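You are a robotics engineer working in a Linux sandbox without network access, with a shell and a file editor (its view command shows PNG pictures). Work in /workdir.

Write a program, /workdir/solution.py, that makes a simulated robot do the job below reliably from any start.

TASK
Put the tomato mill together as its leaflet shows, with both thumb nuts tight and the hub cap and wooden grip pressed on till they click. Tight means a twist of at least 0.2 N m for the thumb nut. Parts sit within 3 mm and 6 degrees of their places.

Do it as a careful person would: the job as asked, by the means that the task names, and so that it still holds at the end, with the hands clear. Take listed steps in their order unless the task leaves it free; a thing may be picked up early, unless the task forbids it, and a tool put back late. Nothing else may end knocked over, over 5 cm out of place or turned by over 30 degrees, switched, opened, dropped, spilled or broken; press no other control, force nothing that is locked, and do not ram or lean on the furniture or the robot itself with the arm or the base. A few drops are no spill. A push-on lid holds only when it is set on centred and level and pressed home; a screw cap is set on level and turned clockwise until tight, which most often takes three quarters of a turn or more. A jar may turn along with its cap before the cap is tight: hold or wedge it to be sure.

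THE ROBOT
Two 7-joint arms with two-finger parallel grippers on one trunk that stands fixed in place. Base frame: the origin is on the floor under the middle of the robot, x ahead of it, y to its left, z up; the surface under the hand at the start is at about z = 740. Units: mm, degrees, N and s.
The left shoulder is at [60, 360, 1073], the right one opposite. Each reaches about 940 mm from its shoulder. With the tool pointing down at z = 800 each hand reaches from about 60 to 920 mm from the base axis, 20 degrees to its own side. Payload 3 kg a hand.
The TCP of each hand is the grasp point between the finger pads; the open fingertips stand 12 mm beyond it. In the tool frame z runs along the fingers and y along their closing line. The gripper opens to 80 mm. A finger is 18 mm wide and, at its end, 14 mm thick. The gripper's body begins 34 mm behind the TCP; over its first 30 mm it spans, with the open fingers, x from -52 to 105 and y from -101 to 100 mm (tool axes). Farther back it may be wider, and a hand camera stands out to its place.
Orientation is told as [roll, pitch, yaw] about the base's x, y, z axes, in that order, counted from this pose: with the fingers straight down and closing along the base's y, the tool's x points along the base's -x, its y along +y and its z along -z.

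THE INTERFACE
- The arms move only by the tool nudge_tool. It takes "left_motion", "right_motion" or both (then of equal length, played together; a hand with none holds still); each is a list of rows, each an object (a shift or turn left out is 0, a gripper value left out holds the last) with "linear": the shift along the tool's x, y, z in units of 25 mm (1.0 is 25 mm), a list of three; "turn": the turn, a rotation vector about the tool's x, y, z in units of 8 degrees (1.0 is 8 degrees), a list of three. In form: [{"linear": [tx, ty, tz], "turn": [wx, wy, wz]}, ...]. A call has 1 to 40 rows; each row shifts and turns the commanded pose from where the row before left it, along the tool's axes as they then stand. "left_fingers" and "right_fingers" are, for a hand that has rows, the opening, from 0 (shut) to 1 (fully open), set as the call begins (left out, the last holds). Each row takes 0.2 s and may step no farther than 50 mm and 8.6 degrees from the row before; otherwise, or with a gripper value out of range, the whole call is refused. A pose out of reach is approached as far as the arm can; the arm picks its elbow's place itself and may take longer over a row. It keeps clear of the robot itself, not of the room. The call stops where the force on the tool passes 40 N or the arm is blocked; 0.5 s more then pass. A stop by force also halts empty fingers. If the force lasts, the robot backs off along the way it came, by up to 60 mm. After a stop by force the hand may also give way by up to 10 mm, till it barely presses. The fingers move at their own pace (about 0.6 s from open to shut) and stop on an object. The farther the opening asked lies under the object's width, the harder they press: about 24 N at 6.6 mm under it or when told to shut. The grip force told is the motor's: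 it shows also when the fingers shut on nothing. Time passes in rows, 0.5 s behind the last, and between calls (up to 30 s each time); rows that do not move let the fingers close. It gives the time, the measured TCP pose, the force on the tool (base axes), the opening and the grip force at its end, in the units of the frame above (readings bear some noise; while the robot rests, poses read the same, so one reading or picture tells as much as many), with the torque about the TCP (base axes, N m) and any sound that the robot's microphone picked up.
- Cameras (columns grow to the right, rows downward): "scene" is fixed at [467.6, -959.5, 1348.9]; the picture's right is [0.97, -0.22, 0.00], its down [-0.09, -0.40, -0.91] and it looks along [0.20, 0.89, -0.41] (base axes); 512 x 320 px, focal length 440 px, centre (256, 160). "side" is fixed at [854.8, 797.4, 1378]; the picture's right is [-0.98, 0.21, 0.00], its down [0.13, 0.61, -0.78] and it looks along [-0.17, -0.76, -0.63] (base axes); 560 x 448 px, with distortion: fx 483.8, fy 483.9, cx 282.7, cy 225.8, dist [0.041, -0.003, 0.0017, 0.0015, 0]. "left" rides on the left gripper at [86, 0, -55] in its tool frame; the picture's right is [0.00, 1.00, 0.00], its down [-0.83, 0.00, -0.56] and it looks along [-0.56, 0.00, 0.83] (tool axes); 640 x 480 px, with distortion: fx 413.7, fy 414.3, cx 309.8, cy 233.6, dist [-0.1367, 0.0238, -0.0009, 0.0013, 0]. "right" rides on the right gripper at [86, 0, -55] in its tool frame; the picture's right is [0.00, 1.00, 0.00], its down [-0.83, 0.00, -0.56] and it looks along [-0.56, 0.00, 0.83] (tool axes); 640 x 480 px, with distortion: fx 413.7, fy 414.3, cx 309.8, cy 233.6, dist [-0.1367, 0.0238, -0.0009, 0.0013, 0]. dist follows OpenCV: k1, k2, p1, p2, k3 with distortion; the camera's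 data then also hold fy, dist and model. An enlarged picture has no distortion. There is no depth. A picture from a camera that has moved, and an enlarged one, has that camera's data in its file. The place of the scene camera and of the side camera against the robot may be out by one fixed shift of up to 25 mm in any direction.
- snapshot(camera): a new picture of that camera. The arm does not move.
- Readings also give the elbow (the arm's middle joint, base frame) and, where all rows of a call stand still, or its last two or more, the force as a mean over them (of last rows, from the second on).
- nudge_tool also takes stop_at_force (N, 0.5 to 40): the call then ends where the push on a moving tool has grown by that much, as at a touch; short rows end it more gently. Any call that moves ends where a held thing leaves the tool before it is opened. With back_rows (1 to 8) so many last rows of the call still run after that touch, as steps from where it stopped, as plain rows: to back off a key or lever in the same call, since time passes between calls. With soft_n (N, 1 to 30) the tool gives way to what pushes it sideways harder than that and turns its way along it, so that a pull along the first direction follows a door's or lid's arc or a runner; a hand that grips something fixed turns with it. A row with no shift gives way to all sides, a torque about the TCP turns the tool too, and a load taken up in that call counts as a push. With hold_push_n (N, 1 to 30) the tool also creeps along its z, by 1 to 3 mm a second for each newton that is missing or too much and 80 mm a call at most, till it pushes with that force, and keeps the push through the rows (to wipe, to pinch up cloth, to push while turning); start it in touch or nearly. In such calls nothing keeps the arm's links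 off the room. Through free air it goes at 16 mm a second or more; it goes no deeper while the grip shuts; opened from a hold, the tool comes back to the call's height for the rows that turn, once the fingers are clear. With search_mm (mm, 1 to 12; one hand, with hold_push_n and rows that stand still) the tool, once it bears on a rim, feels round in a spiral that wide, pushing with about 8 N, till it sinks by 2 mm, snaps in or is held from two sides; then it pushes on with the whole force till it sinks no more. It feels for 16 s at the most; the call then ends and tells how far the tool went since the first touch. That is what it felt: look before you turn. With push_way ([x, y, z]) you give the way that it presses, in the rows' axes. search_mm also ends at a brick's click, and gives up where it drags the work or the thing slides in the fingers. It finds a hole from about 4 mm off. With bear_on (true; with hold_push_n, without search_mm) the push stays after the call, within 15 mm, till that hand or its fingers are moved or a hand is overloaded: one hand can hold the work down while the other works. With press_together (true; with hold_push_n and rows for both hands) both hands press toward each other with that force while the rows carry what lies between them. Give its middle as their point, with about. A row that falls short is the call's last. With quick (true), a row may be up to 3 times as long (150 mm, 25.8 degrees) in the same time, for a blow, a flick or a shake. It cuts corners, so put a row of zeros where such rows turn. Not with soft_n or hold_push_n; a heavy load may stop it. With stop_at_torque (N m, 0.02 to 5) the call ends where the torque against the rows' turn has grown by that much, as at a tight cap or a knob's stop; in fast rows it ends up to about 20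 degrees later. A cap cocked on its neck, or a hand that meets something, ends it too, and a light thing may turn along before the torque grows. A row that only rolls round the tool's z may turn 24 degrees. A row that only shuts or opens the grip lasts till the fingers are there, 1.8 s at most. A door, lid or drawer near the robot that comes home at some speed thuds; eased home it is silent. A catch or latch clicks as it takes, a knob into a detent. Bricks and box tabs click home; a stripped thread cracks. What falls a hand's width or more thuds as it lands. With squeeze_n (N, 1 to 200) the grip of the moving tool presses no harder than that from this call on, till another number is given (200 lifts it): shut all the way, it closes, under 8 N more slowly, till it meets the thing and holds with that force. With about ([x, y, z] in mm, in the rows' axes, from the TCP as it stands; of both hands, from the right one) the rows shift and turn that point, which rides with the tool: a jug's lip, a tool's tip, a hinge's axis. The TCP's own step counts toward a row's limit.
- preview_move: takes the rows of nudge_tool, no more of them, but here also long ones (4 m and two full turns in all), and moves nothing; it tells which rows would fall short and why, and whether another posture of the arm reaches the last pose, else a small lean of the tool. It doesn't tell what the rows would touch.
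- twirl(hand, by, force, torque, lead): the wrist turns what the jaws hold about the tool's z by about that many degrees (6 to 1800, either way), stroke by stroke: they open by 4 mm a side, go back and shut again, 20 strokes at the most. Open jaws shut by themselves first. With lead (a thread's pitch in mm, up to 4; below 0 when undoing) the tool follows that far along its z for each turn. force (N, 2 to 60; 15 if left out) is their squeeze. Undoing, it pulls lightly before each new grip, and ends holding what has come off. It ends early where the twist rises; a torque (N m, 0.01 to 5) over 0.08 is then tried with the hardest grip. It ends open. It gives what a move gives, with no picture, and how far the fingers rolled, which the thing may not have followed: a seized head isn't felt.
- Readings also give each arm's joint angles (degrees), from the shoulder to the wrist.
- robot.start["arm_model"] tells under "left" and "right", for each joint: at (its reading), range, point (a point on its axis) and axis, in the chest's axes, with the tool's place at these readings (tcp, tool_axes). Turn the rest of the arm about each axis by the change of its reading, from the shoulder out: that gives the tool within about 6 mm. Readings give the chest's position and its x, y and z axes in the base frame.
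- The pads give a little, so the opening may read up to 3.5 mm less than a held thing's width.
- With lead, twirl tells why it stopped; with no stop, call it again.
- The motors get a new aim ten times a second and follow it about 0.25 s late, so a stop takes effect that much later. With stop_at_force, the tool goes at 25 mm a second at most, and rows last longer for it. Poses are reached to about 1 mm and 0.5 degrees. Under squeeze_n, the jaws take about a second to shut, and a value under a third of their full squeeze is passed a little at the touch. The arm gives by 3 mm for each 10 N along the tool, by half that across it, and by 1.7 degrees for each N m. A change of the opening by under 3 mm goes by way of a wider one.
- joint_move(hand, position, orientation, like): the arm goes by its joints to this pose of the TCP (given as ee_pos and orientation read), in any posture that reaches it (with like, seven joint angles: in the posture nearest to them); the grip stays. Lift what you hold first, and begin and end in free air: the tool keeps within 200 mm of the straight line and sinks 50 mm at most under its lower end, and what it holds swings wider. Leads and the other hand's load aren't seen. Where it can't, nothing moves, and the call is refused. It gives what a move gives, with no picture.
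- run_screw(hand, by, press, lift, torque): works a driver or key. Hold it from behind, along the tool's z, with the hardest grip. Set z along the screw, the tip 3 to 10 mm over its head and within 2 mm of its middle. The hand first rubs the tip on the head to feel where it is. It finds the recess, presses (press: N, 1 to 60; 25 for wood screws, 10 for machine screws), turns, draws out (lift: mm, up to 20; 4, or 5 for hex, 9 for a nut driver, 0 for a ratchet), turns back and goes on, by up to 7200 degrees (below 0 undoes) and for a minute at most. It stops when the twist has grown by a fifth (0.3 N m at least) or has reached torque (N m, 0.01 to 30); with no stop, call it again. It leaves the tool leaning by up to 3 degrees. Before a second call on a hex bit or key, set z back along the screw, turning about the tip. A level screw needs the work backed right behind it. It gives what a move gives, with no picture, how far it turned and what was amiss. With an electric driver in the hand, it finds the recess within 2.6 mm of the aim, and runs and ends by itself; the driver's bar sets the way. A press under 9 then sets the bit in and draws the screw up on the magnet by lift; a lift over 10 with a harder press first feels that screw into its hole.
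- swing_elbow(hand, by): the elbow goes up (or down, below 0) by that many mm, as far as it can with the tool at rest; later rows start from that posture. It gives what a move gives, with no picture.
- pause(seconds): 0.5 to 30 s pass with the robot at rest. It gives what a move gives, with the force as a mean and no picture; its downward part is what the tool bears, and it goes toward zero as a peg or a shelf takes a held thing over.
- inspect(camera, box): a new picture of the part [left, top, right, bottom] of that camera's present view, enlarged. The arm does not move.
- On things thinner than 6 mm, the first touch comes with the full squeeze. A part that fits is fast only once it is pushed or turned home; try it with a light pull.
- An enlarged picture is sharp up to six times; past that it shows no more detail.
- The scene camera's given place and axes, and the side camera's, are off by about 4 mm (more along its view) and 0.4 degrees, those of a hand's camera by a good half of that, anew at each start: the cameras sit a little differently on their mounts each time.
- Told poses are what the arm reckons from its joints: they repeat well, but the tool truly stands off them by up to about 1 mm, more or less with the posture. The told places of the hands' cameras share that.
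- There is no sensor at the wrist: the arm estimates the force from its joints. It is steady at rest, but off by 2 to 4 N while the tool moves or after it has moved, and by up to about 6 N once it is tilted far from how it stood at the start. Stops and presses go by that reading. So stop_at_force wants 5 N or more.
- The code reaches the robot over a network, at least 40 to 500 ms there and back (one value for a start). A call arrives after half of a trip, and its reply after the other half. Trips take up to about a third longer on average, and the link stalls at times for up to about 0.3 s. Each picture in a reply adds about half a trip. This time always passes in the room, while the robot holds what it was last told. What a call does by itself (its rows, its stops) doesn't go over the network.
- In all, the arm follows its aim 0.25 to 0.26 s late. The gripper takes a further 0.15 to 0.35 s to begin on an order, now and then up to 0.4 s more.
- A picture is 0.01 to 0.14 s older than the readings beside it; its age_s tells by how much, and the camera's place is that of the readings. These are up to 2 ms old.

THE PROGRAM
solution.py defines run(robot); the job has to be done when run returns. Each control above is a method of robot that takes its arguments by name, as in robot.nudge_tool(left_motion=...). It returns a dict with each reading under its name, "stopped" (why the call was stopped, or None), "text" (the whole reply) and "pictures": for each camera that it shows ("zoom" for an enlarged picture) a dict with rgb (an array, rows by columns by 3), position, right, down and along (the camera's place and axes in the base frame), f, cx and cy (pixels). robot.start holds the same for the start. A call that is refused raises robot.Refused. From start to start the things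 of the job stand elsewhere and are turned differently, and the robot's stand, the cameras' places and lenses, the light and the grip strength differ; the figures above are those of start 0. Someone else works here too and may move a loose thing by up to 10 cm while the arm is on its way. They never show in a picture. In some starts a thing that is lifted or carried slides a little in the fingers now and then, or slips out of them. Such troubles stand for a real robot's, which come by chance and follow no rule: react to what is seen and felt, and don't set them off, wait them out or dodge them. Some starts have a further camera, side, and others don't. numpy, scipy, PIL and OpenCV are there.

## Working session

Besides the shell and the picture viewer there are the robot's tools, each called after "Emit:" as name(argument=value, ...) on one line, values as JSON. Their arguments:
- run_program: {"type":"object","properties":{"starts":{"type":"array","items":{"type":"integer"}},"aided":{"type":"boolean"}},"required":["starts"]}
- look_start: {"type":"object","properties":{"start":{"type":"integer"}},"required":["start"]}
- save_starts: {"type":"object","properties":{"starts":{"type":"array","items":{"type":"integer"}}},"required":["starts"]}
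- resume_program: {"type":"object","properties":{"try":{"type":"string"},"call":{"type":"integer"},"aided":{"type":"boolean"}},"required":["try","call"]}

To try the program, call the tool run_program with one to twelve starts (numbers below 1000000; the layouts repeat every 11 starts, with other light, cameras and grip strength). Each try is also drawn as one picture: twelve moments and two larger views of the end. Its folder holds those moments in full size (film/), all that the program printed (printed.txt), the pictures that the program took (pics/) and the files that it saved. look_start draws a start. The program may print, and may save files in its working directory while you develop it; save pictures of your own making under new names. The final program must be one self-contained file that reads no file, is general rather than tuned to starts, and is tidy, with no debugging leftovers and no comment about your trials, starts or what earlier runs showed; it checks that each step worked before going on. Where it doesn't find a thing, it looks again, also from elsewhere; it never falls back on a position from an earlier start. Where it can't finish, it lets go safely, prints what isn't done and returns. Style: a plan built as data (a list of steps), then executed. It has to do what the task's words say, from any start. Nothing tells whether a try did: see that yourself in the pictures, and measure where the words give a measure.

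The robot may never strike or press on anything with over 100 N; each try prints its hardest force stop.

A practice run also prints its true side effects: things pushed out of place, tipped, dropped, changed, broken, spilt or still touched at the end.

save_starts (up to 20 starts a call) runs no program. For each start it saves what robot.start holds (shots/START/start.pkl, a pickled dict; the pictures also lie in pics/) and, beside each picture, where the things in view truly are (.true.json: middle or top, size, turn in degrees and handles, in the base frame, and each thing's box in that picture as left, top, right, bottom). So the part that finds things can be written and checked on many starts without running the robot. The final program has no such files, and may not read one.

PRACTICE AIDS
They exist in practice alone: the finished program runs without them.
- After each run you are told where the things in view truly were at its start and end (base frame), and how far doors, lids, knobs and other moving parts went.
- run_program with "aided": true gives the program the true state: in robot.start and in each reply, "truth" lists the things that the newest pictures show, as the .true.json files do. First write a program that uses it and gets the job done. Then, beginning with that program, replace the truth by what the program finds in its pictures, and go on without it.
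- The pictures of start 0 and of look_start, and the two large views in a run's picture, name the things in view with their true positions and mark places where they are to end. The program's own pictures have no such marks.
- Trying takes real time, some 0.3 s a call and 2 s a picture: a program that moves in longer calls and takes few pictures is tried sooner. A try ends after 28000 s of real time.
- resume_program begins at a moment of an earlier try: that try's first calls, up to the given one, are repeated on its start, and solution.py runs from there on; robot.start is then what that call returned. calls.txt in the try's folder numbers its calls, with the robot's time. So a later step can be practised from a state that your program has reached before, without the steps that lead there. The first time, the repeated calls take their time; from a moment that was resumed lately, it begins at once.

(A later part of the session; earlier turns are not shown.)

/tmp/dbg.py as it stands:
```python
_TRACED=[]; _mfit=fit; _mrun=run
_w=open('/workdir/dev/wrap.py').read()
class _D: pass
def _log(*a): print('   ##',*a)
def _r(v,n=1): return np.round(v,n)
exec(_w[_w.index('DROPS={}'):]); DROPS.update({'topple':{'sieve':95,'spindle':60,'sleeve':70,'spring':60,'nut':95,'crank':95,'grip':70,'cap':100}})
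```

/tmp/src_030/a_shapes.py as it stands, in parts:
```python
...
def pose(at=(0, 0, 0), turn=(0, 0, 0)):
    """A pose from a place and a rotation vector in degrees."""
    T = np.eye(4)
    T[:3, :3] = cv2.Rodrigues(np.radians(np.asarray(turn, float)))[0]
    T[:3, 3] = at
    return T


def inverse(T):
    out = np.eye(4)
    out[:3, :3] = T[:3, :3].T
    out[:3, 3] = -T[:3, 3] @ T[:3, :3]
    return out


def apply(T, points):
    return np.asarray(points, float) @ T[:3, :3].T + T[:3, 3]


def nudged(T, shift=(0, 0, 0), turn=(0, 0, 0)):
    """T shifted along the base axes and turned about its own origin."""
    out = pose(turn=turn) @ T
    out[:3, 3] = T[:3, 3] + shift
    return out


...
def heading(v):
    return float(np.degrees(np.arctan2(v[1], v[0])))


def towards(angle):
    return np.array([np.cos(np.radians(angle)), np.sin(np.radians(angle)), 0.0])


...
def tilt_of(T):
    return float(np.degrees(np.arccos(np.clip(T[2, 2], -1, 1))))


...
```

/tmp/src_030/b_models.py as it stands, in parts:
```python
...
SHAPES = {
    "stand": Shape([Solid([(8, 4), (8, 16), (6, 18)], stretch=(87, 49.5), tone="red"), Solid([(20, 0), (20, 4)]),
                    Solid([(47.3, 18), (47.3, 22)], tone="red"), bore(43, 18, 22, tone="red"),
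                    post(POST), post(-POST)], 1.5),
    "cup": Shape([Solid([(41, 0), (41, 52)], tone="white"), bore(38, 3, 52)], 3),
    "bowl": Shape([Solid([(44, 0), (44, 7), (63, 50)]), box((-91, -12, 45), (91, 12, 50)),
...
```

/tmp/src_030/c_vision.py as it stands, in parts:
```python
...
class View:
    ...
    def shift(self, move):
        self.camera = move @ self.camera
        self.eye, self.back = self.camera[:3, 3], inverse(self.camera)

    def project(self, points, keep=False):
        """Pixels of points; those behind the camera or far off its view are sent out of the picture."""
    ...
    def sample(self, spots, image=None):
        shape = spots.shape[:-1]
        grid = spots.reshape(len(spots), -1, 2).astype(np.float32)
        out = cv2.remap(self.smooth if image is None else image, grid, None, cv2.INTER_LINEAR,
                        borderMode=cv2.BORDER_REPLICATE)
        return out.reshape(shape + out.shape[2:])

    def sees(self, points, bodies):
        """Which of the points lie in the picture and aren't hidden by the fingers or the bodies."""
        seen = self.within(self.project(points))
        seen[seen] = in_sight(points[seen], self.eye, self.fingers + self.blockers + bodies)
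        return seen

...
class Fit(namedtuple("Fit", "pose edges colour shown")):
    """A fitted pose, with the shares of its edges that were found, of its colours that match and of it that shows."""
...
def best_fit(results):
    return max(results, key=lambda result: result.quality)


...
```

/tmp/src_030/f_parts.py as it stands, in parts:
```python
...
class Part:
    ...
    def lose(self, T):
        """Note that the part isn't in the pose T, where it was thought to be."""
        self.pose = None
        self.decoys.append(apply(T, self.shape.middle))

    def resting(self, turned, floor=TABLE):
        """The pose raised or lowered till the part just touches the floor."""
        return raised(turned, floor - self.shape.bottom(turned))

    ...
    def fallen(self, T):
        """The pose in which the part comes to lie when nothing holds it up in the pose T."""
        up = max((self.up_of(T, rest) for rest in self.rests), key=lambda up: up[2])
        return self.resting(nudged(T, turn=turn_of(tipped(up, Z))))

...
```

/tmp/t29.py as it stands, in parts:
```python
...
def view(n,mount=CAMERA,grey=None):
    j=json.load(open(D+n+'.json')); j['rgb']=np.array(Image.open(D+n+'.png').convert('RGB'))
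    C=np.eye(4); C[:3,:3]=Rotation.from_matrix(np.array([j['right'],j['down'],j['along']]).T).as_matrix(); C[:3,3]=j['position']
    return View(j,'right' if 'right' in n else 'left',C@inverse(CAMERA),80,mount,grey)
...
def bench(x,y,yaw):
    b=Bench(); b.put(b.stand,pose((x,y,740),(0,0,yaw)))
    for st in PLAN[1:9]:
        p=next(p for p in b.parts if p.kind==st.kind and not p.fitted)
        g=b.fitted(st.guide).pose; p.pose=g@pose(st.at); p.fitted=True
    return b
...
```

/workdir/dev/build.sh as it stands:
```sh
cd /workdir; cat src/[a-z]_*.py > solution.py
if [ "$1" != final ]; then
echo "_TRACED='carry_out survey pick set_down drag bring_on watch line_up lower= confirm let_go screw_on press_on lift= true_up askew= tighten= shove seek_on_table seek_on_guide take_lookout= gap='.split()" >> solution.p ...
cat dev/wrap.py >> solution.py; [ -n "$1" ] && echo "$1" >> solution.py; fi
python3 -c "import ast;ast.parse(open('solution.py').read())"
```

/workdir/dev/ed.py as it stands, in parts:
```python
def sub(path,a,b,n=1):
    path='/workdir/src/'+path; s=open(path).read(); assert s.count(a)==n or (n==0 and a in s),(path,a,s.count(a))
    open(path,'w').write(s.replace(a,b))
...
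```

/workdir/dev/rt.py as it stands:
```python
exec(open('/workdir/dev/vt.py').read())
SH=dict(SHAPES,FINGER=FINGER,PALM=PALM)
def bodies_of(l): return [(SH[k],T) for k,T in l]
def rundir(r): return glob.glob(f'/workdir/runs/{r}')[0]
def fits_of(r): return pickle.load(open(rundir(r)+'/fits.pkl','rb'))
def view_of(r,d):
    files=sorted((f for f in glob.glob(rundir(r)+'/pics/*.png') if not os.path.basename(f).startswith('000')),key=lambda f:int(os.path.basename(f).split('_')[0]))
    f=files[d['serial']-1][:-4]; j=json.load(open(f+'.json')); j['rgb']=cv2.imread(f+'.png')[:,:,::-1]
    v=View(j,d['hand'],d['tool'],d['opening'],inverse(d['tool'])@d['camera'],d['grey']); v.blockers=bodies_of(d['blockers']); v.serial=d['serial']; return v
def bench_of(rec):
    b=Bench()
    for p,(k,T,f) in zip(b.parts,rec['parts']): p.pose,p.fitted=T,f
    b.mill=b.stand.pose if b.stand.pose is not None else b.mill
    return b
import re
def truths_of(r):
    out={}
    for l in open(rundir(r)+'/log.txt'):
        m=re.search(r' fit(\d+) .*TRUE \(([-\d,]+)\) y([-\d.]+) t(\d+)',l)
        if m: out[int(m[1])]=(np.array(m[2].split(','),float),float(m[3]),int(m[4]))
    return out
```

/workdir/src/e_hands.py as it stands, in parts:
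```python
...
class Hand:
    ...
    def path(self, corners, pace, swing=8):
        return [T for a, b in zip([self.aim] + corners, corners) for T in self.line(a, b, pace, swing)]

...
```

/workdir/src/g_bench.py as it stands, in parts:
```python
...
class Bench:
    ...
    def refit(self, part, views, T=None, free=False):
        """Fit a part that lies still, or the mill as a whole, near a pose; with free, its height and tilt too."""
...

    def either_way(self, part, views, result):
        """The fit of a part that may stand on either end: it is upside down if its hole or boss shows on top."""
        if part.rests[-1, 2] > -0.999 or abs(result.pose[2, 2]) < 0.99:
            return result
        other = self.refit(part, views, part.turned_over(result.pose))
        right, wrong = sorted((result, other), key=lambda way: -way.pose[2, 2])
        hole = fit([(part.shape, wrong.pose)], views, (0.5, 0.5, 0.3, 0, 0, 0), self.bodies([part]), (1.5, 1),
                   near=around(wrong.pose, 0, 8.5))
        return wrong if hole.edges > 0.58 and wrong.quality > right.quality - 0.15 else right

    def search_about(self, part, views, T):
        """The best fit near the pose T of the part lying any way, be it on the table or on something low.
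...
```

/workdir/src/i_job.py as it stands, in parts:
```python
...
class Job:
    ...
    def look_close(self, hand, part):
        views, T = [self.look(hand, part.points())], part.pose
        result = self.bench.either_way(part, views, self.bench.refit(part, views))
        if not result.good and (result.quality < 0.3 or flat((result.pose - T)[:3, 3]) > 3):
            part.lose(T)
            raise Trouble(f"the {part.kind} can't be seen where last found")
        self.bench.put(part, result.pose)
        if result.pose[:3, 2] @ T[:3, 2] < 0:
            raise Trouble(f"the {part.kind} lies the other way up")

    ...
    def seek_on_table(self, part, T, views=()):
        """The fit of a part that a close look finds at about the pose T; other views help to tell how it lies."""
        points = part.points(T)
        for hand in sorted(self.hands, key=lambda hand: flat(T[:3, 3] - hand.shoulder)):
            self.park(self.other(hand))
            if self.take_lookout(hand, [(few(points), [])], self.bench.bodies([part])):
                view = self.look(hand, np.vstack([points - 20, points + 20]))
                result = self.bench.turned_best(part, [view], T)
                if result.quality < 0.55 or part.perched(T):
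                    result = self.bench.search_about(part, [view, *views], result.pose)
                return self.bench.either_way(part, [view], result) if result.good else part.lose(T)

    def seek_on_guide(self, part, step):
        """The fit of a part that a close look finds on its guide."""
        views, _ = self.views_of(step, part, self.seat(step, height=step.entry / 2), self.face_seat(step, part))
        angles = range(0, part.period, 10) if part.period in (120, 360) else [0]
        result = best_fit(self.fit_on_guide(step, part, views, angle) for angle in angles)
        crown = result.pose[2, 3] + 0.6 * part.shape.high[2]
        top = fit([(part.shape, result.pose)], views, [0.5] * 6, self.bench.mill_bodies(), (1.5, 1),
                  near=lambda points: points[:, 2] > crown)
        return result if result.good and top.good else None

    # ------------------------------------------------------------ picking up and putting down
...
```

View /tmp/v.png

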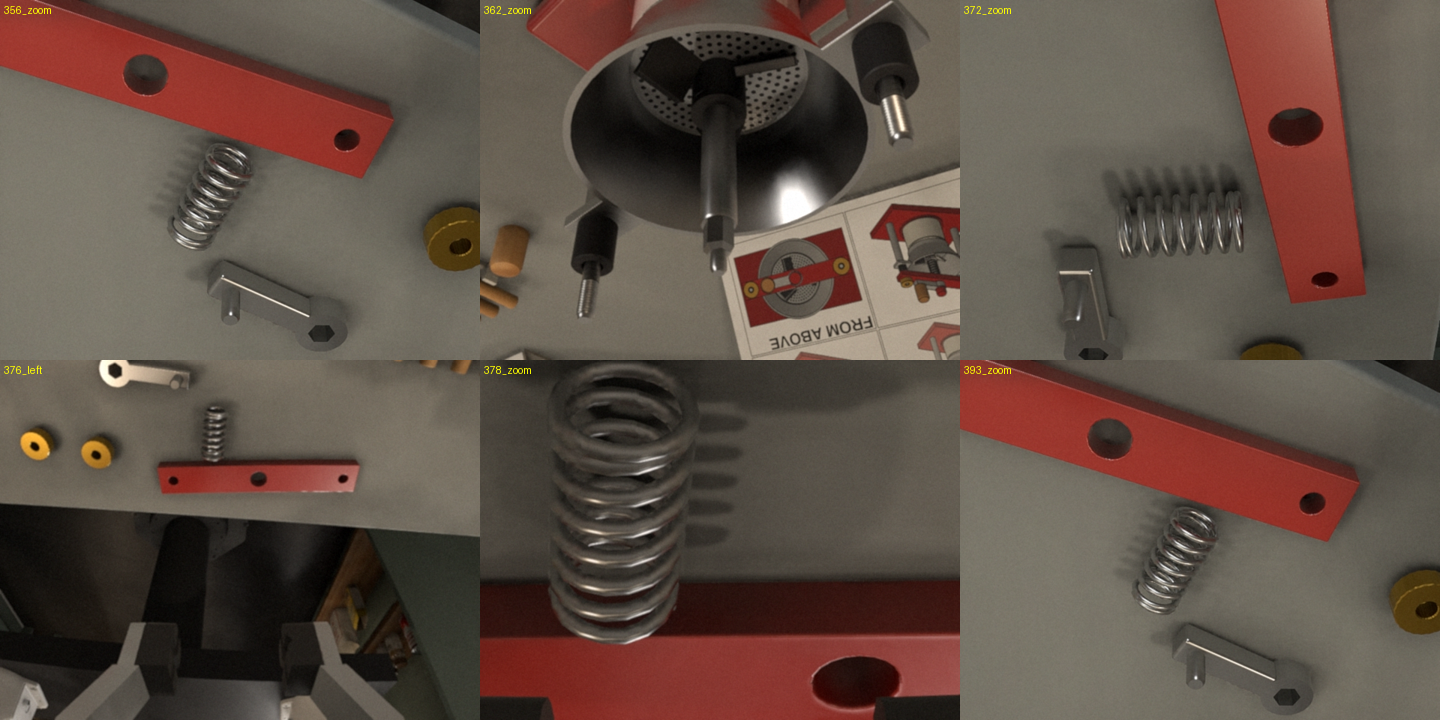

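```bash
cd /workdir; export OMP_NUM_THREADS=1 OPENBLAS_NUM_THREADS=1; sed -n 203,240p src/c_vision.py; grep -n '"wire"' src/*.py; cat > /tmp/coil.py <<'E'
exec(open('/workdir/dev/rt.py').read())
def coils(view,T,others):
    """contrast along the axis, for 2.5 mm slices"""
    eye=apply(inverse(T),view.eye); a=heading(eye)
    zs=np.arange(0.5,40.2,0.5)
    pts=np.array([[9.5*towards(a+d)+z*Z for z in zs] for d in (-50,-25,0,25,50)])
    P=apply(T,pts); seen=view.sees(P.reshape(-1,3),others).reshape(P.shape[:2])
    lv=np.log(view.sample(view.project(P)).mean(-1)+12)
    rng=ndimage.maximum_filter1d(lv,13,axis=1)-ndimage.minimum_filter1d(lv,13,axis=1)
    det=lv-ndimage.uniform_filter1d(lv,11,axis=1)
    amp=np.sqrt(ndimage.uniform_filter1d(det**2,11,axis=1))
    px=np.linalg.norm(np.diff(view.project(P[2,[0,-1]]),axis=0))/40
    return amp[seen],px
if __name__=='__main__':
  rows=[]
  for r in sorted(os.path.basename(d) for d in glob.glob('/workdir/runs/02[0-6]_*')+glob.glob('/workdir/runs/033_*')):
    try: F=fits_of(r); TR=truths_of(r)
    except Exception as e: continue
    cache={}
    for i,f in enumerate(F):
        if f['who']=='search' or f['bodies'][0][0]!='spring' or i not in TR or f['near']: continue
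        T=f['result'][0]; mid=apply(T,SHAPES['spring'].middle); d=f['views'][0]
        if not d['zoom']: continue
        key=d['serial']
        if key not in cache: cache[key]=view_of(r,d)
        v=cache[key]; v.camera=d['camera']; v.shift(np.eye(4))
        amp,px=coils(v,T,bodies_of(f['others']))
        if len(amp)<30: continue
        err=np.linalg.norm(mid-TR[i][0])
        rows.append((f['who']+'/'+f['up'],r,i,err,f['result'][1],np.percentile(amp,(10,25,50,75)),px,tilt_of(T)))
  pickle.dump(rows,open('/tmp/coil.pkl','wb'))
  import collections
  G=collections.defaultdict(list)
  for x in rows: G[x[0],'ok' if x[3]<4.5 else 'near' if x[3]<13 else 'off'].append(x)
  for k in sorted(G):
    g=G[k]; print(k,len(g),'e',np.percentile([x[4] for x in g],(0,50,100)).round(2),'amp25',np.percentile([x[5][1] for x in g],(0,10,50,90,100)).round(3),'amp50',np.percentile([x[5][2] for x in g],(0,10,50,90,100)).round(3),'px',np.percentile([x[6] for x in g],(0,50)).round(1))
  for x in rows:
    if x[1].startswith('033') and x[4]>.4: print(x[0],x[2],'err %.0f e %.2f'%x[3:5],x[5].round(3),'t%.0f'%x[7])
E
time python3 /tmp/coil.py
```

```text
    table = (strength[:, :, None] * np.exp(-0.5 * ((offset[:, :, None] - grid) / width) ** 2)).max(1)
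    cells = np.clip(np.round((steps @ slope.T - grid[0]) / (grid[1] - grid[0])), 0, 84).astype(int)
    return steps[np.argmax(table[np.arange(len(slope)), cells].mean(1) - 0.004 * (steps ** 2).sum(1))]


def fit(bodies, views, spread, others=(), spans=(5, 2, 1), axes=None, near=None):
    """Fit the bodies as one to the views, and tell the first one's pose.

    others are bodies that may hide them; near, if given, picks the points of theirs that count.
    """
    start = bodies[0][1]
    members = [(shape, inverse(start) @ T) for shape, T in bodies]

    def pick(view, T, points, most):
        """Of points in the first body's frame, a fair sample, and which of that sample the view shows."""
        wanted = np.flatnonzero(near(apply(T, points))) if near else np.arange(len(points))
        wanted = wanted[::view.within(view.project(apply(T, points[wanted]))).sum() // most + 1]
        return wanted, view.sees(apply(T, points[wanted]), [(shape, T @ at) for shape, at in members] + others)

    def edges(view, T):
        lines = [(shape.outline(apply(inverse(T @ at), view.eye)), at) for shape, at in members]
        points = np.vstack([apply(at, points) for (points, _), at in lines])
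        ways = np.vstack([ways @ at[:3, :3].T for (_, ways), at in lines])
        wanted, seen = pick(view, T, points, 600)
        return points[wanted[seen]], ways[wanted[seen]]

    T, found = fit_edges(edges, start, views, spread, spans, axes)
    shape, matches, shown = bodies[0][0], [np.zeros(0)], 0.0
    for view in views:
        front = np.flatnonzero(dots(unit(apply(inverse(T), view.eye) - shape.skin), shape.normals) > 0.25)
        wanted, seen = pick(view, T, shape.skin[front] + 0.3 * shape.normals[front], 150)
        shown, seen = max(shown, seen.sum() / max(len(seen), 1)), front[wanted[seen]]
        for tone in set(shape.tones[seen]):
            spots = view.project(apply(T, shape.skin[seen[shape.tones[seen] == tone]]))
            matches.append(view.tone(view.sample(spots), tone))
    matches = np.concatenate(matches)
    return Fit(T, found, float(matches.mean()) if len(matches) else 0.0, shown)

src/b_models.py:26:    "spring": Shape([Solid([(10.1, 0), (10.1, 40.6)], tone="wire"), bore(8.3, 0, 41, tone="wire")], 1),
src/c_vision.py:9:         "steel": (0, 0, 0.16), "wire": (0, 0, 0.16), "white": (0.03, -0.05, 0.12), "black": (0, 0, 0.35)}
src/d_search.py:38:            names = (what,) if what in TONES and what != "wire" else ("straight", "slant", "wire")
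('fit_on_guide/confirm', 'near') 1 e [0.66 0.66 0.66] amp25 [0.13 0.13 0.13 0.13 0.13] amp50 [0.247 0.247 0.247 0.247 0.247] px [2.1 2.1]
('fit_on_guide/confirm', 'off') 2 e [0.51 0.52 0.52] amp25 [0.013 0.014 0.016 0.019 0.019] amp50 [0.018 0.019 0.024 0.028 0.029] px [2.5 2.6]
('fit_on_guide/confirm', 'ok') 20 e [0.64 0.68 0.75] amp25 [0.125 0.155 0.206 0.254 0.305] amp50 [0.163 0.24  0.302 0.373 0.411] px [2.  2.1]
('fit_on_guide/seek_on_guide', 'off') 10 e [0.46 0.48 0.52] amp25 [0.014 0.014 0.018 0.021 0.023] amp50 [0.018 0.019 0.025 0.032 0.033] px [2.4 2.5]
('line_up/bring_on', 'near') 2 e [0.58 0.59 0.59] amp25 [0.127 0.129 0.133 0.137 0.139] amp50 [0.207 0.215 0.248 0.28  0.289] px [3.  3.3]
('line_up/bring_on', 'ok') 47 e [0.56 0.64 0.7 ] amp25 [0.126 0.138 0.232 0.296 0.329] amp50 [0.167 0.204 0.343 0.409 0.46 ] px [2.8 3.6]
('refit/look_close', 'near') 2 e [0.51 0.53 0.55] amp25 [0.131 0.134 0.147 0.16  0.163] amp50 [0.23  0.231 0.235 0.238 0.239] px [6.1 6.8]
('refit/look_close', 'off') 3 e [0.2  0.27 0.35] amp25 [0.008 0.009 0.011 0.016 0.017] amp50 [0.011 0.012 0.013 0.059 0.071] px [4.6 4.7]
('refit/look_close', 'ok') 45 e [0.56 0.63 0.74] amp25 [0.095 0.121 0.165 0.213 0.25 ] amp50 [0.181 0.204 0.255 0.297 0.318] px [3.6 4.8]
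('refit/search_about', 'near') 22 e [0.28 0.38 0.48] amp25 [0.016 0.024 0.076 0.119 0.135] amp50 [0.044 0.132 0.193 0.211 0.236] px [2.  2.9]
('refit/search_about', 'off') 80 e [0.14 0.32 0.51] amp25 [0.003 0.005 0.008 0.082 0.119] amp50 [0.003 0.007 0.019 0.163 0.212] px [1.7 2.9]
('refit/search_about', 'ok') 6 e [0.39 0.4  0.53] amp25 [0.119 0.119 0.138 0.16  0.163] amp50 [0.204 0.204 0.211 0.283 0.29 ] px [2.6 2.8]
('refit/turned_best', 'near') 1 e [0.43 0.43 0.43] amp25 [0.121 0.121 0.121 0.121 0.121] amp50 [0.215 0.215 0.215 0.215 0.215] px [3. 3.]
('refit/turned_best', 'off') 10 e [0.08 0.31 0.45] amp25 [0.003 0.005 0.006 0.025 0.066] amp50 [0.004 0.007 0.008 0.084 0.111] px [2.4 3.2]
('refit/turned_best', 'ok') 4 e [0.37 0.55 0.63] amp25 [0.121 0.132 0.163 0.17  0.171] amp50 [0.219 0.233 0.266 0.284 0.292] px [2.6 3.1]
('see_held/pick', 'near') 7 e [0.55 0.58 0.64] amp25 [0.117 0.12  0.167 0.19  0.194] amp50 [0.153 0.178 0.223 0.257 0.268] px [6.5 7.8]
('see_held/pick', 'ok') 55 e [0.57 0.67 0.79] amp25 [0.03  0.141 0.165 0.197 0.218] amp50 [0.065 0.192 0.228 0.27  0.292] px [1.1 6.4]
('see_held/views_of', 'near') 1 e [0.63 0.63 0.63] amp25 [0.171 0.171 0.171 0.171 0.171] amp50 [0.383 0.383 0.383 0.383 0.383] px [3. 3.]
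('see_held/views_of', 'ok') 54 e [0.5  0.62 0.69] amp25 [0.121 0.14  0.226 0.301 0.349] amp50 [0.174 0.205 0.323 0.412 0.464] px [2.8 3.6]
refit/look_close 286 err 1 e 0.67 [0.092 0.161 0.237 0.351] t0
see_held/pick 287 err 2 e 0.67 [0.108 0.144 0.193 0.315] t1
see_held/pick 288 err 1 e 0.68 [0.103 0.144 0.185 0.314] t2
refit/look_close 295 err 1 e 0.61 [0.097 0.131 0.235 0.332] t0
see_held/pick 296 err 2 e 0.63 [0.098 0.133 0.198 0.285] t1
refit/search_about 309 err 11 e 0.48 [0.015 0.025 0.21  0.344] t88
refit/search_about 313 err 12 e 0.43 [0.015 0.023 0.151 0.331] t88
refit/search_about 322 err 11 e 0.46 [0.016 0.028 0.192 0.354] t88
refit/search_about 323 err 11 e 0.47 [0.015 0.025 0.208 0.345] t88
fit_on_guide/seek_on_guide 329 err 280 e 0.47 [0.013 0.018 0.026 0.057] t0
fit_on_guide/seek_on_guide 332 err 282 e 0.49 [0.011 0.014 0.019 0.025] t0
fit_on_guide/seek_on_guide 333 err 284 e 0.50 [0.011 0.014 0.018 0.024] t0
refit/turned_best 350 err 18 e 0.45 [0.037 0.066 0.081 0.12 ] t86
refit/search_about 351 err 17 e 0.51 [0.046 0.068 0.097 0.146] t83
refit/search_about 354 err 9 e 0.40 [0.041 0.074 0.131 0.202] t93
refit/search_about 355 err 13 e 0.42 [0.007 0.02  0.108 0.192] t89
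refit/search_about 358 err 18 e 0.48 [0.006 0.008 0.012 0.055] t84
refit/search_about 359 err 25 e 0.50 [0.006 0.007 0.009 0.01 ] t84
refit/search_about 362 err 25 e 0.47 [0.006 0.007 0.008 0.01 ] t84
refit/search_about 363 err 22 e 0.44 [0.007 0.008 0.011 0.017] t85
refit/search_about 364 err 12 e 0.45 [0.046 0.077 0.108 0.171] t87
refit/search_about 366 err 22 e 0.40 [0.007 0.008 0.012 0.147] t87
refit/turned_best 382 err 12 e 0.43 [0.088 0.121 0.215 0.302] t90
refit/search_about 383 err 10 e 0.41 [0.082 0.114 0.2   0.294] t89
refit/search_about 390 err 13 e 0.43 [0.049 0.118 0.201 0.327] t96
refit/search_about 391 err 19 e 0.43 [0.009 0.013 0.027 0.148] t84
refit/search_about 394 err 16 e 0.44 [0.05  0.119 0.18  0.316] t97
refit/search_about 396 err 9 e 0.43 [0.089 0.119 0.193 0.291] t89
fit_on_guide/seek_on_guide 403 err 275 e 0.48 [0.014 0.018 0.024 0.044] t0
fit_on_guide/seek_on_guide 404 err 277 e 0.48 [0.012 0.017 0.022 0.03 ] t0
fit_on_guide/seek_on_guide 407 err 284 e 0.48 [0.012 0.015 0.019 0.026] t1
refit/search_about 434 err 130 e 0.43 [0.008 0.014 0.043 0.105] t90
refit/search_about 435 err 125 e 0.41 [0.005 0.007 0.011 0.053] t90
refit/search_about 443 err 130 e 0.43 [0.008 0.014 0.044 0.105] t90
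refit/search_about 444 err 125 e 0.42 [0.005 0.007 0.011 0.053] t90
fit_on_guide/confirm 450 err 280 e 0.51 [0.013 0.019 0.029 0.043] t0
fit_on_guide/confirm 453 err 281 e 0.52 [0.011 0.013 0.018 0.027] t0
real	0m8.235s
user	0m7.134s
sys	0m0.747s
```

```bash
cd /workdir; export OMP_NUM_THREADS=1 OPENBLAS_NUM_THREADS=1; python3 - <<'E'
exec(open('dev/ed.py').read())
sub('c_vision.py','''def fit(bodies, views, spread,''','''def coiled(T, views, others):
    """How well the spring in the pose T is striped by coils all along, in the views that can resolve them."""
    shares = [np.zeros(0)]
    for view in views:
        facing = heading(apply(inverse(T), view.eye)) + np.arange(-50, 51, 25)
        points = apply(T, [9.5 * towards(angle) + np.arange(0.5, 40.5, 0.5)[:, None] * Z for angle in facing])
        spots = view.project(points)
        if np.linalg.norm(spots[2, 0] - spots[2, -1]) > 70:
            level = np.log(view.sample(spots).mean(-1) + 12)
            stripes = ndimage.uniform_filter1d((level - ndimage.uniform_filter1d(level, 11)) ** 2, 11).ravel()
            shares.append(np.interp(stripes[view.sees(points.reshape(-1, 3), others)], (0.04 ** 2, 0.1 ** 2), (0, 1)))
    shares = np.concatenate(shares)
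    return min(shares.mean() / 0.9, 1) if len(shares) > 30 else 1


def fit(bodies, views, spread,''')
sub('c_vision.py','''    matches = np.concatenate(matches)
    return Fit(T, found,''','''    matches = np.concatenate(matches)
    if shape is SHAPES["spring"]:       # its outline alone also fits its shadow, or the bare spindle
        found *= coiled(T, views, list(others))
    return Fit(T, found,''')
E
cat > /tmp/c2.py <<'E'
exec(open('/workdir/dev/rt.py').read())
r='033_start29'; F=fits_of(r)
b=bench_of(F[307]); part=next(p for p in b.parts if p.kind=='spring')
def show(t,res): print(t,apply(res.pose,part.shape.middle).round(1),'axis %.0f tilt %.0f'%(heading(res.pose[:3,2]),tilt_of(res.pose)),'e%.2f c%.2f s%.2f'%res[1:])
def along(views,res):
    T=part.fallen(res.pose); axis=T[:3,2]; side=np.cross(axis,Z)
    return best_fit([res]+[b.refit(part,views,nudged(T,a*axis+s*side)) for a in (-10,-5,0,5,10) for s in (-5,0,5)])
true=part.resting(pose((641-20.3,-96,750),(0,90,0)))
for i in (309,351,372,383):
    vs=[view_of(r,d) for d in F[i]['views']]; T0=F[i]['bodies'][0][1]
    print('---',i)
    show('true1',b.refit(part,vs[:1],true)); show('true*',b.refit(part,vs,true))
    res=b.refit(part,vs[:1],T0); show('first',res)
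    if i!=372: res=b.search_about(part,vs,res.pose); show('about',res)
    t=time.time(); r1=along(vs[:1],res); show('along1',r1); r2=along(vs[:1],r1); show('along1 again',r2); r3=along(vs,res); show('along*',r3); show('along* again',along(vs,r3)); print(round(time.time()-t,1))
E
python3 /tmp/c2.py; sed -n 120,150p src/f_parts.py
```

```text
--- 309
true1 [643.1 -96.1 749.9] axis -1 tilt 90 e0.48 c0.88 s0.66
true* [641.9 -96.4 749.8] axis -1 tilt 90 e0.38 c0.88 s0.62
first [628.5 -89.3 750.5] axis 0 tilt 89 e0.23 c0.82 s0.56
about [642.4 -96.4 749.6] axis -2 tilt 91 e0.39 c0.88 s0.63
along1 [643.1 -96.1 749.8] axis -1 tilt 91 e0.49 c0.86 s0.63
along1 again [643.1 -96.1 749.8] axis -1 tilt 91 e0.49 c0.86 s0.63
along* [631.9 -96.7 750.2] axis 3 tilt 89 e0.43 c0.84 s0.62
along* again [631.9 -96.7 750.2] axis 3 tilt 89 e0.43 c0.84 s0.62
1.9
--- 351
true1 [642.2 -94.5 749.9] axis 0 tilt 91 e0.54 c0.89 s0.60
true* [642.2 -96.4 749.6] axis -1 tilt 91 e0.39 c0.89 s0.61
first [ 634.2 -113.2  752.2] axis 5 tilt 84 e0.37 c0.90 s0.58
about [ 634.1 -112.6  753. ] axis 6 tilt 82 e0.40 c0.88 s0.61
along1 [ 632.5 -104.1  750.8] axis 8 tilt 88 e0.44 c0.84 s0.59
along1 again [642.  -97.8 750.1] axis 1 tilt 90 e0.44 c0.89 s0.59
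along* [ 634.1 -112.6  753. ] axis 6 tilt 82 e0.40 c0.88 s0.61
along* again [ 634.1 -112.6  753. ] axis 6 tilt 82 e0.40 c0.88 s0.61
2.2
--- 372
true1 [643.7 -95.9 749.9] axis -3 tilt 90 e0.61 c0.88 s0.62
true* [643.7 -95.9 749.9] axis -3 tilt 90 e0.61 c0.88 s0.62
first [ 633.6 -113.3  752.8] axis 4 tilt 82 e0.16 c0.55 s0.75
along1 [ 637.4 -104.3  750.2] axis 6 tilt 90 e0.37 c0.74 s0.68
along1 again [638.8 -96.2 750.3] axis -1 tilt 89 e0.60 c0.88 s0.68
along* [ 637.4 -104.3  750.2] axis 6 tilt 90 e0.37 c0.74 s0.68
along* again [638.8 -96.2 750.3] axis -1 tilt 89 e0.60 c0.88 s0.68
1.1
--- 383
true1 [642.8 -95.8 749.9] axis -0 tilt 91 e0.51 c0.88 s0.62
true* [642.5 -95.9 750.1] axis -1 tilt 90 e0.41 c0.89 s0.65
first [632.1 -95.7 749.8] axis -3 tilt 91 e0.41 c0.87 s0.56
about [631.7 -97.3 750.2] axis 5 tilt 89 e0.43 c0.84 s0.62
along1 [642.7 -95.8 749.9] axis -0 tilt 91 e0.50 c0.88 s0.63
along1 again [642.7 -95.8 749.9] axis -0 tilt 91 e0.51 c0.87 s0.63
along* [631.8 -97.6 750.3] axis 6 tilt 89 e0.43 c0.84 s0.60
along* again [631.8 -97.6 750.3] axis 6 tilt 89 e0.43 c0.84 s0.60
2.4
        return raised(turned, floor - self.shape.bottom(turned))

    def up_of(self, T, rest):
        """Of the directions that point up in this rest, the one that points up most in the pose T."""
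        axis = T[:3, 2]
        ups = ([T[:3, :3] @ apply(pose(turn=angle * Z), rest) for angle in range(0, 360, self.period)] if self.period
               else [rest[2] * axis + flat(rest) * unit(Z - axis[2] * axis - 1e-6 * X)])
        return max(ups + [-up for up in ups] * self.flips, key=lambda up: up[2])

    def fallen(self, T):
        """The pose in which the part comes to lie when nothing holds it up in the pose T."""
        up = max((self.up_of(T, rest) for rest in self.rests), key=lambda up: up[2])
        return self.resting(nudged(T, turn=turn_of(tipped(up, Z))))

    def rest_poses(self, floor=TABLE):
        """Each way that the part may lie, with the turn after which it looks the same."""
        poses = [pose(turn=unit(np.cross(up, Z) + 1e-6 * Y) * np.degrees(np.arccos(up[2]))) for up in self.rests]
        return [(self.resting(T, floor), self.period if abs(T[2, 2]) > 0.999 else 180 if self.flips else 360)
                for T in poses]

    def perched(self, T):
        """Whether the part, in this pose, is off the table."""
        return self.shape.bottom(T) > TABLE + 2

    def leaning_poses(self):
        """Ways in which a large part may lean on something low, each with the turn after which it looks the same."""
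        return [(self.resting(nudged(T, turn=tilt * way)), 360) for T, period in self.rest_poses() for tilt in (12, 25)
                for way in ((X, -X, Y, -Y) if period else (X,)) if self.shape.radius > 30]

    def turned_over(self, T):
        return T @ pose(2 * self.shape.middle * Z, (0, 180, 0))
```

```bash
cd /workdir; export OMP_NUM_THREADS=1 OPENBLAS_NUM_THREADS=1; python3 - <<'E'
exec(open('dev/ed.py').read())
sub('g_bench.py','''    def either_way(self, part, views, result):''','''    def along_coils(self, part, views, result):
        """The best fit of a lying spring, which fits nearly as well a coil or two farther on."""
        for _ in range(3 if part.kind == "spring" and abs(result.pose[2, 2]) < 0.5 else 0):
            T = part.fallen(result.pose)
            shifts = [along * T[:3, 2] + aside * np.cross(T[:3, 2], Z)
                      for along in range(-10, 11, 5) for aside in (-5, 0, 5)]
            result = best_fit([result] + [self.refit(part, views, nudged(T, shift)) for shift in shifts])
        return result

    def either_way(self, part, views, result):''')
sub('i_job.py','''        result = self.bench.either_way(part, views, self.bench.refit(part, views))
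''','''        result = self.bench.either_way(part, views, self.bench.along_coils(part, views, self.bench.refit(part, views)))
''')
sub('i_job.py','''                return self.bench.either_way(part, [view], result) if result.good else part.lose(T)''','''                result = self.bench.along_coils(part, [view], result)
                return self.bench.either_way(part, [view], result) if result.good else part.lose(T)''')
sub('i_job.py','''        return result if result.good and top.good else None
''','''        plain = result.quality > 0.6 or part.kind != "sieve"        # the bowl's floor looks much like it
        return result if result.good and top.good and plain else None
''')
E
grep -h "seek_on_guide *sieve~" runs/0[123]*/log.txt | cut -c1-90; awk 'length>120' src/*.py
cat > /tmp/c3.py <<'E'
exec(open('/workdir/dev/rt.py').read())
# the coil factor on all logged fits that were truly right
lo=[]
for r in sorted(os.path.basename(d) for d in glob.glob('/workdir/runs/0[12][0-9]_*')+glob.glob('/workdir/runs/033_*')):
    if r<'017': continue
    try: F=fits_of(r); TR=truths_of(r)
    except Exception as e: continue
    for i,f in enumerate(F):
        if f['who']=='search' or f['bodies'][0][0]!='spring' or i not in TR: continue
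        T=f['result'][0]; err=np.linalg.norm(apply(T,SHAPES['spring'].middle)-TR[i][0])
        if err<4.5:
            try: c=coiled(T,[view_of(r,d) for d in f['views']],bodies_of(f['others']))
            except Exception as e: print(r,i,repr(e)); continue
            lo.append((round(float(c),2),f['who'],f['up'],r,i,round(f['result'][1],2),[d['zoom'] for d in f['views']]))
lo.sort(); print(len(lo)); [print(x) for x in lo[:12]]
E
python3 /tmp/c3.py; sh dev/mk.sh slip 2 9 2>&1 | tail -30
```

```text
 309.3 #170    fit161 seek_on_guide  sieve~ ['l45'] e0.31 c0.96 s1.00 d (0.1,0.1,-0.0) (-0
 371.6 #201    fit186 seek_on_guide  sieve~ ['l53'] e0.24 c0.96 s1.00 d (0.0,0.0,-0.0) (0.
 416.2 #231    fit212 seek_on_guide  sieve~ ['l61'] e0.28 c0.96 s1.00 d (0.5,0.7,-0.4) (-0
 444.8 #254    fit237 seek_on_guide  sieve~ ['l68'] e0.26 c0.94 s1.00 d (-0.1,-0.1,0.0) (0
 417.9 #238    fit192 seek_on_guide  sieve~ ['l59'] e0.20 c0.93 s1.00 d (-0.5,0.2,-0.4) (-
 478.5 #269    fit217 seek_on_guide  sieve~ ['l67'] e0.22 c0.93 s1.00 d (0.0,0.9,-0.2) (-0
 524.0 #300    fit242 seek_on_guide  sieve~ ['l75'] e0.20 c0.93 s1.00 d (-0.0,0.6,-0.2) (-
 591.8 #334    fit267 seek_on_guide  sieve~ ['l83'] e0.22 c0.94 s1.00 d (0.3,0.7,0.1) (-0.
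428
(0.55, 'line_up', 'g', '018_start4', 448, 0.39, [True])
(0.59, 'line_up', 'g', '018_start8', 421, 0.47, [True, True])
(0.6, 'line_up', 'g', '018_start8', 430, 0.44, [True, True])
(0.79, 'line_up', 'g', '018_start4', 439, 0.35, [True, True])
(0.91, 'refit', 'look_close', '018_start4', 464, 0.72, [True])
(0.92, 'line_up', 'g', '018_start5', 343, 0.45, [True, True])
(0.92, 'line_up', 'g', '018_start8', 412, 0.55, [True, True])
(0.92, 'refit', 'turned_best', '025_start9', 400, 0.37, [True])
(0.93, 'line_up', 'g', '018_start3', 404, 0.45, [True, True])
(0.93, 'refit', 'look_close', '018_start8', 400, 0.71, [True])
(0.93, 'refit', 'look_close', '023_start18', 266, 0.63, [True])
(0.93, 'refit', 'look_close', '026_start24', 323, 0.57, [True])
== 2: moves 12: bridge-l spindle-r grip-r crank-l sieve-r sieve-l spindle-r spring-r cap-r 
   !! held bowl hits stand 3.6 [707. 100. 864.]
   ** slip sieve [713. -37. 761.] -1.0
   ** slip sieve [693. -27. 761.] -1.0
   ** slip spindle [ 693. -211.  740.] 1.0
nut: resists a twist of 0.35 N m
   ** slip cap [715. -11. 754.] -1.0
   !! dropped cap 2.2
   !! strain right [613. -11. 769.] 113 46
   !! strain right [613. -11. 778.] 113 46
   !! strain right [613. -11. 787.] 113 46
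   !! strain right [613. -11. 796.] 113 46
   !! strain right [613. -11. 835.] 113 46
== 9: moves 7: bridge-l crank-r sieve-r spindle-r spring-r grip-r cap-r 
nut: resists a twist of 0.35 N m
START 9 time 945 calls 516 pics 121 cpu 41 fitted 13
```

```bash
cd /workdir; grep -n "hits stand" -B8 -A3 mk/2.txt | cut -c1-160; grep -n "strain right" -B4 mk/2.txt | head -20 | cut -c1-160; tail -5 mk/2.txt | cut -c1-200; grep -n "strain" dev/mock.py | cut -c1-260; sh dev/build.sh final; cp solution.py /tmp/final_v2.py; python3 -m pyflakes solution.py 2>&1 | head
```

```text
2-    17 pick       ['bridge', 'left']  17s cpu 0.2  tool [684. 102. 768.] yaw -90 lean 0
3-    33 set_down   ['left', 'left']  11s cpu 0.2  tool [ 621. -141.  799.] yaw -90 lean 0
4-    44 drag       ['left']  26s cpu 0.4  tool [719. 118. 955.] yaw 83 lean 0
5-     0 carry_out  ['stand', 'left']  70s cpu 8.6  tool [719. 118. 955.] yaw 83 lean 0
6-    70 pick       ['cup', 'left']  16s cpu 0.2  tool [670. 280. 804.] yaw -71 lean 0
7-    70 bring_on   ['cup', 'left']  28s cpu 0.6  tool [726. 104. 808.] yaw -77 lean 0
8-    70 carry_out  ['cup', 'left']  32s cpu 0.7  tool [726. 104. 853.] yaw -77 lean 0
9-   101 pick       ['bowl', 'left']  14s cpu 0.2  tool [793. 306. 800.] yaw -67 lean 24
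10:   !! held bowl hits stand 3.6 [707. 100. 864.]
11-   101 bring_on   ['bowl', 'left']  44s cpu 1.0  tool [707. 100. 864.] yaw -77 lean 24
12-   101 carry_out  ['bowl', 'left']  48s cpu 1.1  tool [700.  99. 907.] yaw -77 lean 24
13-   152 pick       ['spindle', 'right']  18s cpu 0.3  tool [781. -61. 828.] yaw 88 lean 0
81-cap: the cap slipped out of the fingers
82-  1078 survey     ['cap', 'left']  20s cpu 0.2  tool [ 460.  340. 1103.] yaw -0 lean 0
83-  1099 pick       ['cap', 'right']  15s cpu 0.2  tool [715. -12. 771.] yaw 73 lean 28
84-   !! dropped cap 2.2
85:   !! strain right [613. -11. 769.] 113 46
86:   !! strain right [613. -11. 778.] 113 46
87:   !! strain right [613. -11. 787.] 113 46
88:   !! strain right [613. -11. 796.] 113 46
89-  1114 set_down   ['right', 'right']  10s cpu 0.2  tool [613. -11. 796.] yaw 113 lean 46
90:   !! strain right [613. -11. 835.] 113 46
91:   !! strain right [613. -11. 875.] 113 46
92:   !! strain right [613. -11. 915.] 113 46
93:   !! strain right [613. -11. 955.] 113 46
94-   !! hands close right
95:   !! strain right [613. -11. 955.] 113 46
  1148 pick       ['cap', 'left']  22s cpu 0.3  tool [621. -29. 769.] yaw -37 lean 0
  1098 bring_on   ['cap', 'left']  83s cpu 15.3  tool [764. 114. 932.] yaw -47 lean 0
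  1060 carry_out  ['cap', 'left']  124s cpu 15.9  tool [764. 114. 977.] yaw -47 lean 0
The mill is put together.
START 2 time 1188 calls 667 pics 162 cpu 67 fitted 13
62:        return s.reply(text='would fall short' if any(np.isinf(H.strain(T)) for T in s.walk(h,k[h+'_motion'])) else 'ok')
108:                if np.isinf(H.strain(T)): print('   !! strain',h,T[:3,3].round(),round(yaw_of(T)),round(180-tilt_of(T)))
python3.13: No module named pyflakes
```

Emit:
run_program(starts=[30,31,32,33,34,35,36,37,38,39,40], aided=false)

```text
start 30: the simulator could not run this start; take another

start 31: the program ran to its end; ended at 1354 s after 575 calls; force stops 0; side effects: none; picture: runs/034_start31/film.png
truly, at the start (base frame, mm): mill stand middle [805.0, 110.0, 828.0], turned -95.0 degrees; catch cup middle [726.0, 316.0, 766.0], turned -100.0 degrees; mill bowl middle [887.0, 345.0, 765.0], turned -90.0 degrees; sieve disc middle [877.0, -62.0, 750.0], turned -88.0 degrees; paddle spindle middle [755.0, -62.0, 791.0], turned -85.0 degrees; steel spring middle [790.0, -170.0, 760.0], turned -78.0 degrees; bridge bar middle [696.0, 86.0, 746.0], turned -83.0 degrees; spacer sleeve middle [603.0, 178.0, 751.0], turned -104.0 degrees; spacer sleeve middle [661.0, 218.0, 751.0], turned -80.0 degrees; crank arm middle [665.0, -84.0, 754.0], turned -97.0 degrees; thumb nut middle [637.0, 71.0, 747.0], turned -8.0 degrees; thumb nut middle [583.0, 64.0, 747.0], turned -9.0 degrees; hub cap middle [718.0, -175.0, 747.0], turned -99.0 degrees; wooden grip middle [884.0, -166.0, 758.0], turned -118.0 degrees; drying rod middle [810.0, -222.0, 758.0], turned -90.0 degrees; drying rod middle [810.0, -249.0, 758.0], turned -90.0 degrees
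truly, at the end (base frame, mm): mill stand middle [775.0, 120.0, 828.0], turned -96.0 degrees; catch cup middle [776.0, 120.0, 784.0], turned -105.0 degrees; mill bowl middle [776.0, 120.0, 843.0], turned -96.0 degrees; sieve disc middle [776.0, 121.0, 831.0], turned -154.0 degrees; paddle spindle middle [775.0, 124.0, 875.0], turned -101.0 degrees; steel spring middle [775.0, 120.0, 868.0], turned -84.0 degrees; bridge bar middle [775.0, 119.0, 896.0], turned -96.0 degrees; spacer sleeve middle [783.0, 197.0, 879.0], turned -94.0 degrees; spacer sleeve middle [767.0, 42.0, 879.0], turned -86.0 degrees; crank arm middle [772.0, 97.0, 919.0], turned -100.0 degrees; thumb nut middle [783.0, 197.0, 909.0], turned -60.0 degrees; thumb nut middle [768.0, 42.0, 909.0], turned -60.0 degrees; hub cap middle [776.0, 120.0, 925.0], turned -108.0 degrees; wooden grip middle [767.0, 72.0, 935.0], turned -157.0 degrees; notched rail middle [650.0, -530.0, 751.0], turned -90.0 degrees
nut: resists a twist of 0.36 N m
nut: resists a twist of 0.31 N m
The mill is put together.

start 32: the simulator could not run this start; take another

start 33: the simulator could not run this start; take another

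start 34: the program ran to its end; ended at 1374 s after 627 calls; force stops 0; side effects: none; picture: runs/034_start34/film.png
truly, at the start (base frame, mm): mill stand middle [819.0, 120.0, 828.0], turned -83.0 degrees; catch cup middle [683.0, 332.0, 766.0], turned -67.0 degrees; mill bowl middle [839.0, 340.0, 765.0], turned -89.0 degrees; sieve disc middle [891.0, -71.0, 750.0], turned -90.0 degrees; paddle spindle middle [764.0, -62.0, 791.0], turned -78.0 degrees; steel spring middle [795.0, -175.0, 760.0], turned -118.0 degrees; bridge bar middle [709.0, 152.0, 746.0], turned -89.0 degrees; spacer sleeve middle [656.0, 250.0, 751.0], turned -107.0 degrees; spacer sleeve middle [666.0, 122.0, 751.0], turned -105.0 degrees; crank arm middle [674.0, -63.0, 754.0], turned -121.0 degrees; thumb nut middle [637.0, 75.0, 747.0], turned -11.0 degrees; thumb nut middle [693.0, 15.0, 747.0], turned -19.0 degrees; hub cap middle [600.0, -73.0, 747.0], turned -52.0 degrees; wooden grip middle [881.0, -151.0, 758.0], turned -123.0 degrees; drying rod middle [810.0, -249.0, 758.0], turned -90.0 degrees; drying rod middle [810.0, -222.0, 758.0], turned -90.0 degrees
truly, at the end (base frame, mm): mill stand middle [765.0, 127.0, 828.0], turned -84.0 degrees; catch cup middle [766.0, 127.0, 784.0], turned -77.0 degrees; mill bowl middle [765.0, 127.0, 843.0], turned -85.0 degrees; sieve disc middle [765.0, 128.0, 831.0], turned -99.0 degrees; paddle spindle middle [769.0, 128.0, 875.0], turned 155.0 degrees; steel spring middle [766.0, 127.0, 868.0], turned -130.0 degrees; bridge bar middle [765.0, 127.0, 896.0], turned -85.0 degrees; spacer sleeve middle [772.0, 49.0, 879.0], turned -102.0 degrees; spacer sleeve middle [758.0, 205.0, 879.0], turned -130.0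 degrees; crank arm middle [768.0, 105.0, 919.0], turned -85.0 degrees; thumb nut middle [773.0, 49.0, 909.0], turned -90.0 degrees; thumb nut middle [758.0, 204.0, 909.0], turned -143.0 degrees; hub cap middle [765.0, 128.0, 925.0], turned -47.0 degrees; wooden grip middle [770.0, 79.0, 935.0], turned -133.0 degrees; notched rail middle [650.0, -530.0, 751.0], turned -90.0 degrees
nut: resists a twist of 0.30 N m
nut: resists a twist of 0.29 N m
The mill is put together.

start 35: the simulator could not run this start; take another

start 36: the simulator could not run this start; take another

start 37: the simulator could not run this start; take another

start 38: the simulator could not run this start; take another

start 39: the simulator could not run this start; take another

start 40: the program did not end by itself; ended at 32 s after 11 calls; force stops 0; side effects: none; picture: runs/034_start40/film.png
truly, at the start (base frame, mm): mill stand middle [826.0, 114.0, 828.0], turned -84.0 degrees; catch cup middle [662.0, 305.0, 766.0], turned -108.0 degrees; mill bowl middle [846.0, 342.0, 765.0], turned -97.0 degrees; sieve disc middle [884.0, -65.0, 750.0], turned -84.0 degrees; paddle spindle middle [764.0, -82.0, 791.0], turned -106.0 degrees; steel spring middle [783.0, -172.0, 760.0], turned -76.0 degrees; bridge bar middle [693.0, 101.0, 746.0], turned -84.0 degrees; spacer sleeve middle [621.0, 206.0, 751.0], turned -126.0 degrees; spacer sleeve middle [617.0, 140.0, 751.0], turned -59.0 degrees; crank arm middle [685.0, -42.0, 754.0], turned -95.0 degrees; thumb nut middle [622.0, 63.0, 747.0], turned 7.0 degrees; thumb nut middle [616.0, 7.0, 747.0], turned -4.0 degrees; hub cap middle [634.0, -83.0, 747.0], turned -55.0 degrees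; wooden grip middle [851.0, -160.0, 758.0], turned -73.0 degrees; drying rod middle [810.0, -249.0, 758.0], turned -90.0 degrees; drying rod middle [810.0, -222.0, 758.0], turned -90.0 degrees
truly, at the end (base frame, mm): mill stand middle [826.0, 114.0, 828.0], turned -84.0 degrees; catch cup middle [662.0, 305.0, 766.0], turned -108.0 degrees; mill bowl middle [846.0, 342.0, 765.0], turned -97.0 degrees; sieve disc middle [884.0, -65.0, 750.0], turned -84.0 degrees; paddle spindle middle [764.0, -82.0, 791.0], turned -106.0 degrees; steel spring middle [783.0, -172.0, 760.0], turned -76.0 degrees; bridge bar middle [693.0, 101.0, 746.0], turned -84.0 degrees; spacer sleeve middle [621.0, 206.0, 751.0], turned -126.0 degrees; spacer sleeve middle [617.0, 140.0, 751.0], turned -59.0 degrees; crank arm middle [685.0, -42.0, 754.0], turned -95.0 degrees; thumb nut middle [622.0, 63.0, 747.0], turned 7.0 degrees; thumb nut middle [616.0, 7.0, 747.0], turned -4.0 degrees; hub cap middle [634.0, -83.0, 747.0], turned -55.0 degrees; wooden grip middle [851.0, -160.0, 758.0], turned -73.0 degrees; notched rail middle [650.0, -530.0, 751.0], turned -90.0 degrees
```

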